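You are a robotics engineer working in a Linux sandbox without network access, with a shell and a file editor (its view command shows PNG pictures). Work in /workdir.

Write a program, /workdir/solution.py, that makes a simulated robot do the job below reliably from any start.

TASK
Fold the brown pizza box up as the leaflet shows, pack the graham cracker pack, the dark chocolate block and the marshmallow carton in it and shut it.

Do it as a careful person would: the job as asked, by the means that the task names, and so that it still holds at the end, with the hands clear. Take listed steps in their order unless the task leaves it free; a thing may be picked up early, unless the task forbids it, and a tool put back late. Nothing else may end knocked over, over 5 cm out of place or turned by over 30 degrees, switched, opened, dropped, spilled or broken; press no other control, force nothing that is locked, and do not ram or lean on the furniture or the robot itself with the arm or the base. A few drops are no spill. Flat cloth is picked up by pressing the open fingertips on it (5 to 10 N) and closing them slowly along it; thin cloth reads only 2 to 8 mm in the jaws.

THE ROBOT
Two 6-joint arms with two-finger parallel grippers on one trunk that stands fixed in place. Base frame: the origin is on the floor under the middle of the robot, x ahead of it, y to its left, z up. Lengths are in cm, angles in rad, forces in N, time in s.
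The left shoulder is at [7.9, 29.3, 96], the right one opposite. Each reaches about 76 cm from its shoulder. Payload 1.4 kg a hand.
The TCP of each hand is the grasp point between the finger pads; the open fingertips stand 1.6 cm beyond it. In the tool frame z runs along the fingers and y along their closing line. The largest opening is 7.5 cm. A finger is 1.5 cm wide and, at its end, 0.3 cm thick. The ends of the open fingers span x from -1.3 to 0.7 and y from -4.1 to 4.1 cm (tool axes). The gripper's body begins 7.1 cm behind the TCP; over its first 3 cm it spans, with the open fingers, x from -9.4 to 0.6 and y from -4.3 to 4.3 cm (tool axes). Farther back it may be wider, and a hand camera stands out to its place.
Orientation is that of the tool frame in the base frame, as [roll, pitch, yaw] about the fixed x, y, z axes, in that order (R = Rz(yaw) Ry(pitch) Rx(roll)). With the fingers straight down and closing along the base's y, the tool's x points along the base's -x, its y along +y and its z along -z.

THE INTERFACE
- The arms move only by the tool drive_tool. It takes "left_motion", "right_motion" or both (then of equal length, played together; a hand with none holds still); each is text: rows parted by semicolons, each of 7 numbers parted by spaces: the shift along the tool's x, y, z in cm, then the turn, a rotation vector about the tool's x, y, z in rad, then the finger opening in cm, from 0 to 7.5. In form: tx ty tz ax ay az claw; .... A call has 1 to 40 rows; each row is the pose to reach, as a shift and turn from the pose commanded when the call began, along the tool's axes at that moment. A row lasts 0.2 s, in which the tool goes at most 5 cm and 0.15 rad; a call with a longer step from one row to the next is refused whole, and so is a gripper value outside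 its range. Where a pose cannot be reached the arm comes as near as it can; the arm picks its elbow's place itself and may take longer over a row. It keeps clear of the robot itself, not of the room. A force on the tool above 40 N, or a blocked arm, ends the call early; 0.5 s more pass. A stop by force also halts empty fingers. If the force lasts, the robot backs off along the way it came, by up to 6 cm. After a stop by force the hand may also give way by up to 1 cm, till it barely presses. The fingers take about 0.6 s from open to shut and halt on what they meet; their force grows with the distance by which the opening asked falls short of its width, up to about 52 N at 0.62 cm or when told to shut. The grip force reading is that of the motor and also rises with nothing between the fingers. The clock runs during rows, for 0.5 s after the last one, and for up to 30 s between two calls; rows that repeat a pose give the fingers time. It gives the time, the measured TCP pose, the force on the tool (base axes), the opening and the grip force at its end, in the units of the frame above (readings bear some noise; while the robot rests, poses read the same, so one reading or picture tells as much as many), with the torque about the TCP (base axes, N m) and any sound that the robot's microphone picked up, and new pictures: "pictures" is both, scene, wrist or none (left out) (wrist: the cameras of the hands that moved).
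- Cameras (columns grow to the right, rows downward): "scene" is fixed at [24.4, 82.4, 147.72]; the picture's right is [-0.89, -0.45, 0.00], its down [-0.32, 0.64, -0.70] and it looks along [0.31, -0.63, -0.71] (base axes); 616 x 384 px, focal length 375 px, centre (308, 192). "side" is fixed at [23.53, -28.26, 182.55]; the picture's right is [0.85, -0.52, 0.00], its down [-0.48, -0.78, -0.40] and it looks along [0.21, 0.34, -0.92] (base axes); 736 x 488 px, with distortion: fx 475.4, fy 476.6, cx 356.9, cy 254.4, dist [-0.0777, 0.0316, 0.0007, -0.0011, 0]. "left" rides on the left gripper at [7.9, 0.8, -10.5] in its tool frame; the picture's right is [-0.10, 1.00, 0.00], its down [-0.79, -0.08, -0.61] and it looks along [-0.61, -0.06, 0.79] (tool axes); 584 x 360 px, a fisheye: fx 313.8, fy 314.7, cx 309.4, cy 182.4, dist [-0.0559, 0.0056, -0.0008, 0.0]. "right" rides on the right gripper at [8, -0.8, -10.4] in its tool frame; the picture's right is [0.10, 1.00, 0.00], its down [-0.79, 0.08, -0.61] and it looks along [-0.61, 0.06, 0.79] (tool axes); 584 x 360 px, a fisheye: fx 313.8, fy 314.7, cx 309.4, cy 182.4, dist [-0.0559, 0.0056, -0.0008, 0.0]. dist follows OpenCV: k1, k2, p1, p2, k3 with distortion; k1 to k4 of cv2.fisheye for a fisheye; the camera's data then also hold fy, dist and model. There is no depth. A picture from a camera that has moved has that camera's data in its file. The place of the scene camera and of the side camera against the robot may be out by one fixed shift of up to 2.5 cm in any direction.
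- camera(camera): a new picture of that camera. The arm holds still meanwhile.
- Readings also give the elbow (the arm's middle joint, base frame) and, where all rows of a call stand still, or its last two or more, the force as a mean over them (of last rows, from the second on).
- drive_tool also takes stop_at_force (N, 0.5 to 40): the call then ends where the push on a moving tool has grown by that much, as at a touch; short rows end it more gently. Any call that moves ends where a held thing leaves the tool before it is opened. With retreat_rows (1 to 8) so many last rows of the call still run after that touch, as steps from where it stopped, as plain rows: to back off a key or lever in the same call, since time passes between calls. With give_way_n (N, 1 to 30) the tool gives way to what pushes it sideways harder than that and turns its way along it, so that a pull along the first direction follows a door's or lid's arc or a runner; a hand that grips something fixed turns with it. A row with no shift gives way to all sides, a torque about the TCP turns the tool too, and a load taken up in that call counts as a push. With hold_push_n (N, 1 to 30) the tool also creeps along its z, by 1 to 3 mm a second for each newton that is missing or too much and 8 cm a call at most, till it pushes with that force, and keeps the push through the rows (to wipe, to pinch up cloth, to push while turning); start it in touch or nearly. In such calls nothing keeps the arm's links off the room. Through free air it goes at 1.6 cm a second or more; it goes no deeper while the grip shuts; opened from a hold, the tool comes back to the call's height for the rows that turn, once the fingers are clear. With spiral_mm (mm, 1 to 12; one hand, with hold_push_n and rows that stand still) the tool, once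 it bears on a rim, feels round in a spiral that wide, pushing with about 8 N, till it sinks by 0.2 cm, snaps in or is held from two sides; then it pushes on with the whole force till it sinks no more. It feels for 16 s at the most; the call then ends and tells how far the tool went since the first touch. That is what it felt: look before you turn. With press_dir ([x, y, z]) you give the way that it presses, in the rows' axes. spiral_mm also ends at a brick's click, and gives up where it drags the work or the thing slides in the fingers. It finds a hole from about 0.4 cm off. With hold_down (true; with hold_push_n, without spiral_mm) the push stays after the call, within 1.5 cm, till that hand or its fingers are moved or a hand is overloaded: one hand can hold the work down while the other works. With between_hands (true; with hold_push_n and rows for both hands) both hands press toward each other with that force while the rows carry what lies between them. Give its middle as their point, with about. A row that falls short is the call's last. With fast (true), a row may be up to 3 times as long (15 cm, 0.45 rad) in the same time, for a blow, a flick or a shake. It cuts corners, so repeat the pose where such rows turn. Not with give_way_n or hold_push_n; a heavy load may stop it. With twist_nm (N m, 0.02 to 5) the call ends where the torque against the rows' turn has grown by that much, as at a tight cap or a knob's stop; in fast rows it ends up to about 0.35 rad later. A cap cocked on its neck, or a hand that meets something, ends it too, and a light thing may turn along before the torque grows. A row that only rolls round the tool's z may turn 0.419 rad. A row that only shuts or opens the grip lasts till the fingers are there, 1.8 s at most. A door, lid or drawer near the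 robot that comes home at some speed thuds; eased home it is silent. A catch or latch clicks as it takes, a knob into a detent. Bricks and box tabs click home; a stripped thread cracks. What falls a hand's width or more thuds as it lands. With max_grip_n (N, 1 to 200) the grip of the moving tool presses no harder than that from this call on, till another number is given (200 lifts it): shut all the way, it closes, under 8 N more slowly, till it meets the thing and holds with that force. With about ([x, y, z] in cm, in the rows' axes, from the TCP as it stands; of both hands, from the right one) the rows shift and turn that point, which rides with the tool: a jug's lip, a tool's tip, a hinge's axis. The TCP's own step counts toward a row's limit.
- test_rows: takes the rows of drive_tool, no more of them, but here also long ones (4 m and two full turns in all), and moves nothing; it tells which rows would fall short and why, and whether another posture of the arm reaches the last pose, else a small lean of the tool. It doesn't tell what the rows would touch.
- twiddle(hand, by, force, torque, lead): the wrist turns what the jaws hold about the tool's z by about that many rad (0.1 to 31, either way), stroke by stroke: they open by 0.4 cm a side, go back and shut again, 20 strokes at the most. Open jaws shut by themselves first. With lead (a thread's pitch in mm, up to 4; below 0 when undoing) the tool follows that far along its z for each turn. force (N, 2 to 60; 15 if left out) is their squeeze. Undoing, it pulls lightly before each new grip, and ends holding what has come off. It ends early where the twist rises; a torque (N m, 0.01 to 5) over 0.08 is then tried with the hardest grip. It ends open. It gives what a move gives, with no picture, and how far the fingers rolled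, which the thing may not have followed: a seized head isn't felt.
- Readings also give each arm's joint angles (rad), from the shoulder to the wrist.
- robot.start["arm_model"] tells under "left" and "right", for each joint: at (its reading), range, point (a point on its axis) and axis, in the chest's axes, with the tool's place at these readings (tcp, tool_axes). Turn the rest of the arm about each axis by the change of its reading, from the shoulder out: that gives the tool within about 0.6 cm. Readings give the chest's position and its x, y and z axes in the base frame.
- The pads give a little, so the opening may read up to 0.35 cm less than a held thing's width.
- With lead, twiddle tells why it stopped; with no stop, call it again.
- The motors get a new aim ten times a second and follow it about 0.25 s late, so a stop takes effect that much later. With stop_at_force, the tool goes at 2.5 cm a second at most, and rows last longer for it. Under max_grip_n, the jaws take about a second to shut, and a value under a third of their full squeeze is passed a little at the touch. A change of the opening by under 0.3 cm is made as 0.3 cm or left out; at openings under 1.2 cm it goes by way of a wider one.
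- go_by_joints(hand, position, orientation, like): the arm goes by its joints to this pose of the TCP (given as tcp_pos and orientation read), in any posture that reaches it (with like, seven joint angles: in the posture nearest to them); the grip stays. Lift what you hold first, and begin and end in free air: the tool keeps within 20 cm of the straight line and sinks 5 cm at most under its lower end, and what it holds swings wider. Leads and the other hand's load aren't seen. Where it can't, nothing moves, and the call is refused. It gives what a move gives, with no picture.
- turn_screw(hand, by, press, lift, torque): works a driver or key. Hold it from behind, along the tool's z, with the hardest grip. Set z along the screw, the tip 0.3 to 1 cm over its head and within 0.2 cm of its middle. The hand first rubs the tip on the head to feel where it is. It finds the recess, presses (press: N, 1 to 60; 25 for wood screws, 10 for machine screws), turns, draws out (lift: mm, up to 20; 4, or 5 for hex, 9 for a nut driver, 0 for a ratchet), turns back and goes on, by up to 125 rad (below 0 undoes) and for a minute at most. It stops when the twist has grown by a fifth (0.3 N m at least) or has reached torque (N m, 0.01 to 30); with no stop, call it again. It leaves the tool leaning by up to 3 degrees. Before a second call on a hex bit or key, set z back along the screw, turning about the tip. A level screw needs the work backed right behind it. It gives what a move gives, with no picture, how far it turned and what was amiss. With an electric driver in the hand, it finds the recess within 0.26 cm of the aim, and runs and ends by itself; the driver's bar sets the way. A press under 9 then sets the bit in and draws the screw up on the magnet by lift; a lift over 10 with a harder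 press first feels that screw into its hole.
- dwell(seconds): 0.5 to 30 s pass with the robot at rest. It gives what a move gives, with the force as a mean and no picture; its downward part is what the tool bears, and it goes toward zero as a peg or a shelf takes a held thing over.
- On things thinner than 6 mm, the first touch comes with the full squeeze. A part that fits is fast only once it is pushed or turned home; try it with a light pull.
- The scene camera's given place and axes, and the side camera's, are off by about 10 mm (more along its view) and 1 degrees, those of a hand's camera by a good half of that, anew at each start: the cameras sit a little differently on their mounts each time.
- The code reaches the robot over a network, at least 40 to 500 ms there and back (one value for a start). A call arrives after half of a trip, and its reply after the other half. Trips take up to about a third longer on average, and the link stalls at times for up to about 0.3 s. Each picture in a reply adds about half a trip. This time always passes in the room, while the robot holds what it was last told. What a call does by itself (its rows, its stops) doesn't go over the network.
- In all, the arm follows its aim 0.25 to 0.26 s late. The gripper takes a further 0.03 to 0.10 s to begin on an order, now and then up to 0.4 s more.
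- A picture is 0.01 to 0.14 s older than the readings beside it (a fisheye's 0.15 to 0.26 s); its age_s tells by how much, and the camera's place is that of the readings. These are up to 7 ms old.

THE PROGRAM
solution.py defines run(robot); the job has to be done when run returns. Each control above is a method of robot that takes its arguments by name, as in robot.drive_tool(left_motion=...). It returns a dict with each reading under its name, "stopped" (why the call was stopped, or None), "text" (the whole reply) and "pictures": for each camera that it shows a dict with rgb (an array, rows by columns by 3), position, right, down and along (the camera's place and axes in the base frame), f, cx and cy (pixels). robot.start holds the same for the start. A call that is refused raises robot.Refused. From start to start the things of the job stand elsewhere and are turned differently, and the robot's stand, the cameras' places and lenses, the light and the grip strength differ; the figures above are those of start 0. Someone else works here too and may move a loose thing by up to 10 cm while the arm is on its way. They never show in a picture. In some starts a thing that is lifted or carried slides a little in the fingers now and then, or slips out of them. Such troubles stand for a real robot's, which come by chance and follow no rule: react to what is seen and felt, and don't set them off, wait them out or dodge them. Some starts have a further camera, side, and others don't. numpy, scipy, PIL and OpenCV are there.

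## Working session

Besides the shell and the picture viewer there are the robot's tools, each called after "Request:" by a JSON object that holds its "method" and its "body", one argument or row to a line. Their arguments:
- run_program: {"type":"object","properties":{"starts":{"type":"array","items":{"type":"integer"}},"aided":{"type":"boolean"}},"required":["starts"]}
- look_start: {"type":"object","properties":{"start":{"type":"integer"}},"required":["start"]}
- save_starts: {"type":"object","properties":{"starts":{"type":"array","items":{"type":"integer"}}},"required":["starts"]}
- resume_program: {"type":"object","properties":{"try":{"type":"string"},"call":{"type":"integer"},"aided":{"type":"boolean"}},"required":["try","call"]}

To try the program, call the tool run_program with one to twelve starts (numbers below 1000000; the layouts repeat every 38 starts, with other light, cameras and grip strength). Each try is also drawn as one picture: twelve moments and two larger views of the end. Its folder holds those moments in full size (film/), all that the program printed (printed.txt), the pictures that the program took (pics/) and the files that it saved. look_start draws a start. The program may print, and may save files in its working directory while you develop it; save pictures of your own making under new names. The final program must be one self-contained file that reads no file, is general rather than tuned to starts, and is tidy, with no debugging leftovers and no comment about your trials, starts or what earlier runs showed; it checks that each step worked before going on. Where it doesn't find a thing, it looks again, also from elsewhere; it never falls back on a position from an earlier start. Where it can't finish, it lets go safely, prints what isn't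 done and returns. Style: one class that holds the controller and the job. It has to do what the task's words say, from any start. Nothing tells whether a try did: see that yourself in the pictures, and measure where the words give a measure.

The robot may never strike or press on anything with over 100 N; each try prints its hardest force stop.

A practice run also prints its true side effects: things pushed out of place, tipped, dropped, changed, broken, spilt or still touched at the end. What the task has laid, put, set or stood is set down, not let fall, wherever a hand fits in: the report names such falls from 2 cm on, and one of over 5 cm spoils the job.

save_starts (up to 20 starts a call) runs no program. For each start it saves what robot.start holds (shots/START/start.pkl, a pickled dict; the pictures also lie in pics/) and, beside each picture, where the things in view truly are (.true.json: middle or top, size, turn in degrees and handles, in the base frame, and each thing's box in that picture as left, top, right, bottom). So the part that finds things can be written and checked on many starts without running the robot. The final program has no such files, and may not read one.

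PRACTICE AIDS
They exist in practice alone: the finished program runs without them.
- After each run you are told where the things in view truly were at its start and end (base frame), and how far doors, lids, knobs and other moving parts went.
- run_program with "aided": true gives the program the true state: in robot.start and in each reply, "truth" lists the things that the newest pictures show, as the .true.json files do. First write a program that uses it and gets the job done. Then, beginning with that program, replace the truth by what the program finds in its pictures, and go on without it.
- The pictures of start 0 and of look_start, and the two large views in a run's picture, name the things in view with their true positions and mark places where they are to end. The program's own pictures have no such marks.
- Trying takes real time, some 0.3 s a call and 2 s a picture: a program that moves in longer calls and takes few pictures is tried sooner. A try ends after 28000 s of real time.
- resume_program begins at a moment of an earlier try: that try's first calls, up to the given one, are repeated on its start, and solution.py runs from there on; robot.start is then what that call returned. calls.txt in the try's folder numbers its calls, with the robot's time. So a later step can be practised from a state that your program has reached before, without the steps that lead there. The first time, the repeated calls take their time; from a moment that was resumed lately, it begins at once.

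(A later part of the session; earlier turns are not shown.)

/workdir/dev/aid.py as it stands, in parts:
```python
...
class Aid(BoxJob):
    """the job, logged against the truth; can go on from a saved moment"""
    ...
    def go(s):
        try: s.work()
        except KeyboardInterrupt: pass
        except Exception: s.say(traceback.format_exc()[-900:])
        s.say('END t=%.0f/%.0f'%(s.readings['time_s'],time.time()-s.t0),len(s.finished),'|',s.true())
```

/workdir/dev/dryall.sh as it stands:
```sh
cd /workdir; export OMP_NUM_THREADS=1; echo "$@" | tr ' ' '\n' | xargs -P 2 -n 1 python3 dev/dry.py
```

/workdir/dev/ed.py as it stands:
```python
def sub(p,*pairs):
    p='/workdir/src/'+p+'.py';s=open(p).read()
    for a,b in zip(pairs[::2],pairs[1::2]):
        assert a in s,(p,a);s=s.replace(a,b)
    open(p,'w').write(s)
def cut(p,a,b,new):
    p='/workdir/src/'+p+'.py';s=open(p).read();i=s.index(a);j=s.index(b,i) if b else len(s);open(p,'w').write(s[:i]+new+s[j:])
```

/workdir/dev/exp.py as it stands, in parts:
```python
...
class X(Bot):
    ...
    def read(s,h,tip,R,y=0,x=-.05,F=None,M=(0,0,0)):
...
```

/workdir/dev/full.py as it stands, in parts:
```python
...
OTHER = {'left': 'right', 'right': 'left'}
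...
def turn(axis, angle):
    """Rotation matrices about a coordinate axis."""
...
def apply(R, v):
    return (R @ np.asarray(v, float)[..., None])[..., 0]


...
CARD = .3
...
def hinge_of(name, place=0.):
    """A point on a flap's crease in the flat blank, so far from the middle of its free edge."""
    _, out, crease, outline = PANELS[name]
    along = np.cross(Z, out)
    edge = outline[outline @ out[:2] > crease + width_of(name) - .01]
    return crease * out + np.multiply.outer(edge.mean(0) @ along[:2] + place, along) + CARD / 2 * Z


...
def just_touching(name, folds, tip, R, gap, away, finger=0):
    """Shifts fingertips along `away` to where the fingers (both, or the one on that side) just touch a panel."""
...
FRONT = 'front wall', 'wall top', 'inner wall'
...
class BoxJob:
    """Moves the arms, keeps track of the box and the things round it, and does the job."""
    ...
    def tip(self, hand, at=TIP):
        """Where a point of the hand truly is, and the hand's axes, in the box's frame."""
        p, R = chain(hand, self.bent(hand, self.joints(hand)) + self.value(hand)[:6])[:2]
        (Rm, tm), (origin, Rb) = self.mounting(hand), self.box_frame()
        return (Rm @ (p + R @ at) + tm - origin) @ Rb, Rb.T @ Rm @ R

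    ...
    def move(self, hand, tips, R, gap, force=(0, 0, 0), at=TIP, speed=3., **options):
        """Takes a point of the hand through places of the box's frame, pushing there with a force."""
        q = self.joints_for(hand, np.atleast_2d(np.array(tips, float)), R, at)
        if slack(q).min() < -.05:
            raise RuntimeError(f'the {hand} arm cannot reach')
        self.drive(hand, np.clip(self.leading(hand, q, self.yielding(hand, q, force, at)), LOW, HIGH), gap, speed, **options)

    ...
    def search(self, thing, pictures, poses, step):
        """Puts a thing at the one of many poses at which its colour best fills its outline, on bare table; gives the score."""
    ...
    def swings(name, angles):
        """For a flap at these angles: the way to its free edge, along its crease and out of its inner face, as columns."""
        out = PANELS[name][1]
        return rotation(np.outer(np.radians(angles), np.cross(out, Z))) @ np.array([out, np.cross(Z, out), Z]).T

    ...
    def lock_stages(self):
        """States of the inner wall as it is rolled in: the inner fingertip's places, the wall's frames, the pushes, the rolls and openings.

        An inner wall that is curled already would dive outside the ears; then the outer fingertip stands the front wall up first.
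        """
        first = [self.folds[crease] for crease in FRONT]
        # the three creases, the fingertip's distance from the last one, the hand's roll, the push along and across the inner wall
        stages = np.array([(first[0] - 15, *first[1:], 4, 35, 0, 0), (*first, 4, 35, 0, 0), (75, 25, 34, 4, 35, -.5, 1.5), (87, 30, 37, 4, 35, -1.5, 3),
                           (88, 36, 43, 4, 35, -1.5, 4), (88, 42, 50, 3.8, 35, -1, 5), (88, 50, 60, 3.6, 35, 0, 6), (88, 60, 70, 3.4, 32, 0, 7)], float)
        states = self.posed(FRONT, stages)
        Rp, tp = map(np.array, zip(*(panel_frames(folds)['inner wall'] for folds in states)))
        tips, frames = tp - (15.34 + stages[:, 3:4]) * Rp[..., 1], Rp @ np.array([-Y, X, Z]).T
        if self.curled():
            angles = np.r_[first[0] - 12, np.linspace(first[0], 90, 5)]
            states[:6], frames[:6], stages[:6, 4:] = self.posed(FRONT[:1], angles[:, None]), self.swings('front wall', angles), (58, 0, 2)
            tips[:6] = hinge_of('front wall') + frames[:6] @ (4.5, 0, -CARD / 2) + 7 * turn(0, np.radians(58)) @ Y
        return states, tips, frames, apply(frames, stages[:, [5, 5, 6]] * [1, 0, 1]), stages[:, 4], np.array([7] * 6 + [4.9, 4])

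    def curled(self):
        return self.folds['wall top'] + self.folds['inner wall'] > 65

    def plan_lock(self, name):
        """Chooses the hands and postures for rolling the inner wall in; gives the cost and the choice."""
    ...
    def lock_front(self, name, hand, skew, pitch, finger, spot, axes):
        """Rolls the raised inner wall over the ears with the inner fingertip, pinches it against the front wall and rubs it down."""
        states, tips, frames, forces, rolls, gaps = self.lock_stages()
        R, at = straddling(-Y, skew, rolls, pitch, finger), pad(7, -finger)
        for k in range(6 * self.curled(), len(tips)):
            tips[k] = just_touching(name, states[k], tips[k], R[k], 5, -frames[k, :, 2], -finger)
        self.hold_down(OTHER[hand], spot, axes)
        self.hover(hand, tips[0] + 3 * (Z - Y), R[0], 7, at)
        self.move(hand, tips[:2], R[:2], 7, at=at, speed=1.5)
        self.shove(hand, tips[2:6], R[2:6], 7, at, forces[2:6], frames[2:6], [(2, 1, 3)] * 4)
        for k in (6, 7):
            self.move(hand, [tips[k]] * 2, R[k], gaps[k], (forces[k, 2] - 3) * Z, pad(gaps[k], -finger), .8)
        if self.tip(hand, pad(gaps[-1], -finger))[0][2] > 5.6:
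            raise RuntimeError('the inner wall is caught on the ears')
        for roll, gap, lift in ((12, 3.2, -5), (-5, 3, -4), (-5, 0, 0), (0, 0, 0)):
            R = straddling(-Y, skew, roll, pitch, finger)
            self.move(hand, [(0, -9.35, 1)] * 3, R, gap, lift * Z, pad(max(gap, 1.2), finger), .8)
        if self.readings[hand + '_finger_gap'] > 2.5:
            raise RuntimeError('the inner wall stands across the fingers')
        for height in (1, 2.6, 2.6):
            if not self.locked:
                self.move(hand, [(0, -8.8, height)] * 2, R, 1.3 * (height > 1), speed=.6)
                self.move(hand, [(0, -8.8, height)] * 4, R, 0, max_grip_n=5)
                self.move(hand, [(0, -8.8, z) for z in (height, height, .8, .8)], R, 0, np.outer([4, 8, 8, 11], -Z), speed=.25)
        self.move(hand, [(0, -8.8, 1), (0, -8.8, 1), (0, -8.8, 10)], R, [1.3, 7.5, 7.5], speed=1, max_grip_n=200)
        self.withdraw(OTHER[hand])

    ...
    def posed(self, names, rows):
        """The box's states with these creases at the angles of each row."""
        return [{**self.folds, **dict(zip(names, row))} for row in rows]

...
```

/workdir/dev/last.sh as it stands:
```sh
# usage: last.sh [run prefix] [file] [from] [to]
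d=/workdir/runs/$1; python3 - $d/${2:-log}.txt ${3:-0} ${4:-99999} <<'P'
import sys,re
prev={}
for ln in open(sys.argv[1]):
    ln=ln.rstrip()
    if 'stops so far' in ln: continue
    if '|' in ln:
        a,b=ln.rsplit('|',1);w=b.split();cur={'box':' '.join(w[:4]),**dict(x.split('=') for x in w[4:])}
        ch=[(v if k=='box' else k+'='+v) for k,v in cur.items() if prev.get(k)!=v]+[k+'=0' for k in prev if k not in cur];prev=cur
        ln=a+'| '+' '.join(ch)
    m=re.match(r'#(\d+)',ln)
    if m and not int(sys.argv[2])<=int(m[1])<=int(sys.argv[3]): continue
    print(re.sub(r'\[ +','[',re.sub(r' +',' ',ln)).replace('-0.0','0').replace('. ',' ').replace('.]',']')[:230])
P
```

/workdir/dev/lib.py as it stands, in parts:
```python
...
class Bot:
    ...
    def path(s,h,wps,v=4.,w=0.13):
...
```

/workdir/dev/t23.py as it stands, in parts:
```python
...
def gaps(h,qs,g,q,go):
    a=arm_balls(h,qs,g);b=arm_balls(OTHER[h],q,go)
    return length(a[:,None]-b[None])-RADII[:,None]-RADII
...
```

```bash
cd /workdir/dev; cat > e37.py <<'E'
from ed import *
cut('g_front',"        if self.curled():\n","    def curled(self):","""        gaps, forces = np.array([7] * 6 + [4.9, 4]), apply(frames, stages[:, [5, 5, 6]] * [1, 0, 1])
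        forces[6:, 1] = 0
        if not self.curled():
            return states, tips, frames, forces, stages[:, 4], gaps
        angles, rolls, heights = np.r_[first[0] - 12, np.linspace(first[0], 90, 5), 90, 90], np.array([58] * 6 + [5, -3]), [4.5] * 7 + [2.4]
        frames = self.swings('front wall', angles)
        outer = hinge_of('front wall') + apply(frames, np.outer(heights, X) - CARD / 2 * Z)
        states[:6] = self.posed(FRONT[:1], angles[:6, None])
        return states, outer + gaps[:, None] * (turn(0, np.radians(rolls)) @ Y), frames, frames[..., 2] * np.c_[[2] * 6 + [4, 4]], rolls, gaps

""")
sub('g_front',"then the outer fingertip stands the front wall up first.","then the outer finger stands the front wall up and backs it.",
"""        for k in range(6 * self.curled(), len(tips)):
            tips[k] = just_touching(name, states[k], tips[k], R[k], 5, -frames[k, :, 2], -finger)
""","""        if not self.curled():
            tips = np.array([just_touching(name, folds, tip, A, 5, -frame[:, 2], -finger) for folds, tip, A, frame in zip(states, tips, R, frames)])
""",
"(forces[k, 2] - 3) * Z, pad","forces[k] - 3 * Z, pad",
"""            raise RuntimeError('the inner wall is caught on the ears')
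""","""            raise RuntimeError('the inner wall is caught on the ears')
        self.move(OTHER[hand], self.tip(OTHER[hand])[0], axes, 0, -17 * Z, speed=1.5)
""")
E
python3 e37.py; cd ..; bash dev/build.sh; sed -n 45,72p src/g_front.py
cat > solution.py <<'E'
import sys
sys.path.insert(0,'/workdir/dev')
from aid import *
class Once(Aid):
    def attempt(s,action,*a):
        s.count=getattr(s,'count',0)+1
        if s.count>1: raise KeyboardInterrupt
        Aid.attempt(s,action,*a)
    def observe(s,*a): raise KeyboardInterrupt
def run(robot):
    Once(robot,'083_start89',391).go()
E
python3 - <<'P'
import sys;sys.path.insert(0,'/workdir/dev')
from full import *
import pickle
np.set_printoptions(precision=1,suppress=True,linewidth=200)
for n in (357,391):
    s=BoxJob.__new__(BoxJob);s.__dict__.update(pickle.load(open('/workdir/runs/083_start89/state%d.pkl'%n,'rb')))
    st,t,f,F,r,g=s.lock_stages();print(s.curled());print(np.c_[t,F,r,g]);print(s.plan_lock('inner wall')[:5])
P
```

```text
        An inner wall that is curled already would dive outside the ears; then the outer finger stands the front wall up and backs it.
        """
        first = [self.folds[crease] for crease in FRONT]
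        # the three creases, the fingertip's distance from the last one, the hand's roll, the push along and across the inner wall
        stages = np.array([(first[0] - 15, *first[1:], 4, 35, 0, 0), (*first, 4, 35, 0, 0), (75, 25, 34, 4, 35, -.5, 1.5), (87, 30, 37, 4, 35, -1.5, 3),
                           (88, 36, 43, 4, 35, -1.5, 4), (88, 42, 50, 3.8, 35, -1, 5), (88, 50, 60, 3.6, 35, 0, 6), (88, 60, 70, 3.4, 32, 0, 7)], float)
        states = self.posed(FRONT, stages)
        Rp, tp = map(np.array, zip(*(panel_frames(folds)['inner wall'] for folds in states)))
        tips, frames = tp - (15.34 + stages[:, 3:4]) * Rp[..., 1], Rp @ np.array([-Y, X, Z]).T
        gaps, forces = np.array([7] * 6 + [4.9, 4]), apply(frames, stages[:, [5, 5, 6]] * [1, 0, 1])
        forces[6:, 1] = 0
        if not self.curled():
            return states, tips, frames, forces, stages[:, 4], gaps
        angles, rolls, heights = np.r_[first[0] - 12, np.linspace(first[0], 90, 5), 90, 90], np.array([58] * 6 + [5, -3]), [4.5] * 7 + [2.4]
        frames = self.swings('front wall', angles)
        outer = hinge_of('front wall') + apply(frames, np.outer(heights, X) - CARD / 2 * Z)
        states[:6] = self.posed(FRONT[:1], angles[:6, None])
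        return states, outer + gaps[:, None] * (turn(0, np.radians(rolls)) @ Y), frames, frames[..., 2] * np.c_[[2] * 6 + [4, 4]], rolls, gaps

    def curled(self):
        return self.folds['wall top'] + self.folds['inner wall'] > 65

    def plan_lock(self, name):
        """Chooses the hands and postures for rolling the inner wall in; gives the cost and the choice."""
        states, tips, _, _, rolls, gaps = self.lock_stages()
        skew, pitch, finger = grid((-10, 0, 10), range(-15, 31, 5), (1, -1))
        R = np.stack([straddling(-Y, skew, roll, pitch, finger) for roll in (rolls[0], *rolls[1::2], -5, 0)], 1)
False
[[  0.  -17.7   5.6   0.    0.    0.   35.    7. ]
 [  0.  -15.9   7.6   0.    0.    0.   35.    7. ]
 [  0.   -7.7   9.    0.    0.7  -1.4  35.    7. ]
 [  0.   -5.5   8.    0.   -0.   -3.4  35.    7. ]
 [  0.   -5.1   7.1   0.   -0.6  -4.2  35.    7. ]
 [  0.   -5.1   6.2   0.   -1.   -5.   35.    7. ]
 [  0.   -5.4   5.    0.    0.   -5.7  35.    4.9]
 [  0.   -6.1   3.9   0.    0.   -5.5  32.    4. ]]
(np.float64(1.350518188916565), 'right', np.float64(0.0), np.float64(5.0), np.float64(-1.0))
True
[[ 0.  -9.   8.9  0.   1.3  1.5 58.   7. ]
 [ 0.  -8.3  9.5  0.   1.6  1.2 58.   7. ]
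 [ 0.  -7.7 10.   0.   1.8  1.  58.   7. ]
 [ 0.  -7.  10.3  0.   1.9  0.6 58.   7. ]
 [ 0.  -6.3 10.5  0.   2.   0.3 58.   7. ]
 [ 0.  -5.6 10.6  0.   2.   0.  58.   7. ]
 [ 0.  -4.4  5.1  0.   4.   0.   5.   4.9]
 [ 0.  -5.3  2.3  0.   4.   0.  -3.   4. ]]
(np.float64(2.9439696438814167), 'right', np.float64(0.0), np.float64(5.0), np.float64(-1.0))
```

Request:
{"method": "resume_program", "body": {
  "try": "083_start89",
  "call": 391,
  "aided": true
}}

```text
start 89: the program ran to its end; ended at 1084 s after 28 calls; force stops 0; side effects: none; picture: runs/086_start89/film.png
truly, at the start (base frame, cm): brown pizza box middle [41.4, 13.8, 74.1], turned -13.0 degrees; graham cracker pack middle [33.8, -40.0, 75.1], turned 64.0 degrees; brown pizza box inside top [41.5, 14.0, 74.3], turned -13.0 degrees; dark chocolate block middle [33.9, -22.8, 74.8], turned -170.0 degrees; marshmallow carton middle [51.7, -24.3, 75.3], turned -173.0 degrees; brown pizza box left front ear middle [27.6, 5.0, 74.1], turned to -0.0 degrees (shut 90.0, open 0.0); brown pizza box left side middle [30.3, 16.5, 74.1], turned to -0.0 degrees (shut 90.0, open 0.0); brown pizza box front wall middle [38.6, 2.2, 74.1], turned to -0.0 degrees (shut 90.0, open 0.0); brown pizza box wall top middle [37.9, -0.8, 74.1], turned to -0.0 degrees (shut 90.0, open 0.0); brown pizza box inner wall middle [37.2, -3.7, 74.1], turned to -0.0 degrees (shut 90.0, open 0.0); brown pizza box left back ear middle [33.1, 27.9, 74.1], turned to 0.0 degrees (shut 90.0, open 0.0); brown pizza box back wall middle [44.2, 25.4, 74.1], turned to -0.0 degrees (shut 90.0, open 0.0); brown pizza box right front ear middle [49.8, -0.3, 74.1], turned to -0.0 degrees (shut 90.0, open 0.0);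 brown pizza box right side middle [52.5, 11.2, 74.1], turned to -0.0 degrees (shut 90.0, open 0.0); brown pizza box right back ear middle [55.3, 22.6, 74.1], turned to 0.0 degrees (shut 90.0, open 0.0); brown pizza box left lid wing middle [36.9, 39.3, 74.1], turned to 0.0 degrees (shut 90.0, open 0.0)
truly, at the end (base frame, cm): brown pizza box middle [39.7, 10.8, 74.2], turned 0.0 degrees; graham cracker pack middle [33.8, -40.0, 75.1], turned 64.0 degrees; brown pizza box inside top [39.7, 11.0, 74.3], turned 0.0 degrees; dark chocolate block middle [33.9, -22.8, 74.8], turned -170.0 degrees; marshmallow carton middle [51.7, -24.3, 75.3], turned -173.0 degrees; brown pizza box wall top middle [39.7, 2.0, 79.7], turned to 80.2 degrees (shut 90.0, open 0.0); brown pizza box inner wall middle [39.7, 2.3, 77.1], turned to 99.0 degrees (shut 90.0, open 0.0); brown pizza box front wall middle [39.7, 1.6, 76.9], turned to 89.6 degrees (shut 90.0, open 0.0); brown pizza box left front ear middle [34.0, 1.9, 77.0], turned to 89.6 degrees (shut 90.0, open 0.0); brown pizza box left side middle [31.0, 10.8, 76.9], turned to 88.7 degrees (shut 90.0, open 0.0); brown pizza box right front ear middle [45.5, 2.0, 77.0], turned to 89.6 degrees (shut 90.0, open 0.0); brown pizza box left back ear middle [30.4, 22.5, 76.9], turned to -10.2 degrees (shut 90.0, open 0.0); brown pizza box back wall middle [39.7, 22.7, 74.2], turned to 0.0 degrees (shut 90.0, open 0.0); brown pizza box right side middle [48.4, 10.8, 76.9], turned to 88.7 degrees (shut 90.0, open 0.0); brown pizza box right back ear middle [48.6, 22.6, 76.9], turned to -4.8 degrees (shut 90.0, open 0.0); brown pizza box lid middle [39.6, 34.1, 74.2], turned to -0.0 degrees (shut 90.0, open 0.0)
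truly, parts that move: brown pizza box left front ear turns from 90 (shut) to 0 (open) degrees: -0 at the start, -0 to 90.2 on the way, 89.6 at the end; brown pizza box left side turns from 90 (shut) to 0 (open) degrees: -0 at the start, -0 to 88.7 on the way, 88.7 at the end; brown pizza box front wall turns from 90 (shut) to 0 (open) degrees: -0 at the start, -0 to 90.4 on the way, 89.6 at the end; brown pizza box wall top turns from 90 (shut) to 0 (open) degrees: -0 at the start, -0 to 80.4 on the way, 80.2 at the end; brown pizza box inner wall turns from 90 (shut) to 0 (open) degrees: -0 at the start, -0 to 111.1 on the way, 99 at the end; brown pizza box left back ear turns from 90 (shut) to 0 (open) degrees: 0 at the start, -10.2 to 0 on the way, -10.2 at the end; brown pizza box back wall turns from 90 (shut) to 0 (open) degrees: -0 at the start, -0 to -0 on the way, 0 at the end; brown pizza box right front ear turns from 90 (shut) to 0 (open) degrees: -0 at the start, -0 to 93.2 on the way, 89.6 at the end
```

```bash
cd /workdir; bash dev/last.sh $(ls runs | tail -1) moves 391 475
```

```text
#391 lock_front iw c2 r t=1023/2
#394 l glance 119 [-0.1 0.1 0.2] e[0.2 -0.2 0] wt-10 iw+11
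#395 l hold_down [-3 3 1.6] at [-2.8 3.2 1.8] F 1 -1 2 g0.00 | 39.7 10.6 y0 t0 ns=88 fs=86 nfe=87 ffe=88 nbe=-10 fbe=-5 fw=51 wt=54 iw=60
#396 l hold_down [-3 3 0.2] at [-2.8 3.1 0.5] F -1 1 3 g0.00 | 
#397 l hold_down [-2.8 3.1 0.6] at [-2.9 3 0.4] F 2 -1 21 g0.00 L8/0.29 | 
#399 r glance 69 [-0.1 -0.2 0.1] e[0.1 -0.4 0.0] wt-10 iw+11
#400 r lock_front [0 -8.3 9.5] at [-0 -8.4 9.5] F 2 1 -1 g7.02 | 
#401 r shove [0 -7.7 10 ] at [-0.2 -7.6 10 ] F 1 -1 -2 g7.02 | fw=62 iw=59
#402 r shove [0 -7 10.3] at [-0.2 -7.1 10.3] F 4 0 -4 g7.02 | nfe=88 fw=69 wt=53 iw=58
#403 r shove [0 -6.3 10.5] at [-0.1 -6.5 10.4] F 0 -2 -1 g7.02 | fw=76
#404 r shove [0 -5.6 10.6] at [-0 -5.7 10.5] F -1 -3 1 g7.02 | nfe=89 ffe=89 fw=86
#405 r lock_front [0 -4.4 5.1] at [0 -4.2 4.6] F -1 -7 1 g4.91 | nfe=90 ffe=92 fw=90 wt=54
#406 r lock_front [0 -5.3 2.3] at [0 -5.2 2.8] F -3 -5 4 g4.02 | 39.7 10.7 y0 t0 fs=87 ffe=93 wt=64 iw=73
#407 l lock_front [-2.9 3.2 0.4] at [-2.7 3.2 0.5] F 3 -1 16 g0.00 | 
#408 r lock_front [0 -9.3 1 ] at [-0 -9.2 0.2] F 2 3 2 g3.16 | fs=88 ffe=89 fw=88 wt=66 iw=90
#409 r lock_front [0 -9.3 1 ] at [-0.2 -9.2 0.7] F -2 -3 3 g2.92 | ffe=92 fw=90 wt=70 iw=89
#410 r lock_front [0 -9.3 1 ] at [-0.2 -9.2 0.5] F 3 0 -2 g0.90 | 39.8 10.8 y0 t0 ffe=90 iw=110
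#411 r lock_front [0 -9.3 1 ] at [-0 -9.3 0.4] F 3 3 -2 g0.82 | 39.7 10.8 y0 t0 wt=69 iw=111
#412 r lock_front [0 -8.8 1 ] at [-0 -8.6 0.5] F 3 4 -2 g0.82 | 
#413 r lock_front [0 -8.8 1 ] at [-0.1 -8.7 0.4] F 1 1 -2 g0.94 | 
#414 r lock_front [0 -8.8 0.8] at [-0 -8.5 0.5] F 5 4 8 g0.94 | wt=75 iw=105
#415 r lock_front [0 -8.8 2.6] at [-0.1 -8.7 2.4] F 2 1 0 g1.21 | ns=89 fs=89 wt=76 iw=103
#416 r lock_front [0 -8.8 2.6] at [-0 -8.6 2.4] F 0 2 -1 g0.94 | iw=104
#417 >> heard: click, click
#417 r lock_front [0 -8.8 0.8] at [0 -8.5 0.5] F -1 -1 9 g0.94 | wt=80 iw=100
#418 r lock_front [0 -8.8 10 ] at [-0.1 -9 9.5] F -2 -1 -2 g7.49 | iw=99
#419 l withdraw [-2.7 3.3 9 ] at [-3 3.3 8.8] F -2 0 -2 g0.00 | 
#419 END t=1084/126 9 | 
```

```bash
cd /workdir; cp dev/full.py solution.py; rm -rf src_087; cp -r src src_087; python3 - <<'P'
import ast,re
s=open('/workdir/solution.py').read();t=ast.parse(s)
names=[n.name for n in ast.walk(t) if isinstance(n,ast.FunctionDef)]
for n in t.body:
    if isinstance(n,ast.Assign):
        names+=[x.id for tg in n.targets for x in ast.walk(tg) if isinstance(x,ast.Name)]
    if isinstance(n,(ast.Import,ast.ImportFrom)): names+=[a.asname or a.name for a in n.names]
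print('unused:',[n for n in names if len(re.findall(r'\b'+n+r'\b',s))<2])
print([l.strip() for l in s.splitlines() if re.search(r'open\(|pickle|truth|print\(|imwrite|start \d',l)])
P
grep -n "#" solution.py | grep -v -- '------' | cut -c1-200; OMP_NUM_THREADS=1 bash dev/dryall.sh 21 30; pgrep -f dry.py
```

```text
unused: ['run', '__init__']
["print(f'Starting this step afresh, as {trouble}.')", "print('The tabs of the inner wall were not heard to click.')", 'print(f\'Giving up, as {trouble}. Not done: {", ".join(what for what, *_ in chores if what not in self.finished)}.\')']
134:# balls round the links: how many joints lie before the link, the place in its frame, the radius
141:# the costs of a plan
185:# name: parent, the way from its crease to its free edge, the crease's place along that way, outline; all lying flat
268:# how much farther fingertips go than the thing that they drag
270:# how far from its edge the inner finger stands while a flap is squeezed, how far the hand then rolls, and the places along the flap
272:# where the blank is held down while a side is lifted, while it is creased and while the front is folded, each with a cost
276:# the way of the fingertips that stop the box while its lid is pushed over, from the front wall out and up past the flap; the hand's rolls
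314:# places of the box at which both hands work well, and the place for snacks that lie in their way
316:# in the order of packing: half sizes; the middle's y in the box as it passes the rim, as it lands and at the end
325:# the flat, convex plates of each thing: outlines and half thickness
328:# hues in degrees and least saturation
330:# the mix of red, green and blue that falls at a thing's edge, but not at a shadow's
332:# everything that is estimated from pictures, and how well it is known at first
1458:        # the three creases, the fingertip's distance from the last one, the hand's roll, the push along and across the inner wall
1579:        # the three creases, the fingertip's distance from the last one, the hand's roll, the push along and across the flap
1802:        # the lid's crease and the flap's, how far from the edge the inner and the outer finger lie, the push on the lid and on the flap
30 61s elb0.82 @41,13,0.4 {mc61,-8>48,-31} raise:ns=8 [>40,14,0.2] raise:fs=8 [>40,8,0.0] [>42,14,0.2] [>46,8,0.6] [>44,8,0.2] [>44,2,0.2] 
21 65s elb0.76 @44,26,0.2 {gcp46,-21>44,-31} {dcb28,-8>38,-22} {mc50,-6>54,-22} [>40,8,0.2] [>38,8,0.2] [>40,8,0.2] raise:fs=10 [>42,14,0.2] [>46,8,0.6] [>46,8,0.3] [>42,2,0.2] 
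```

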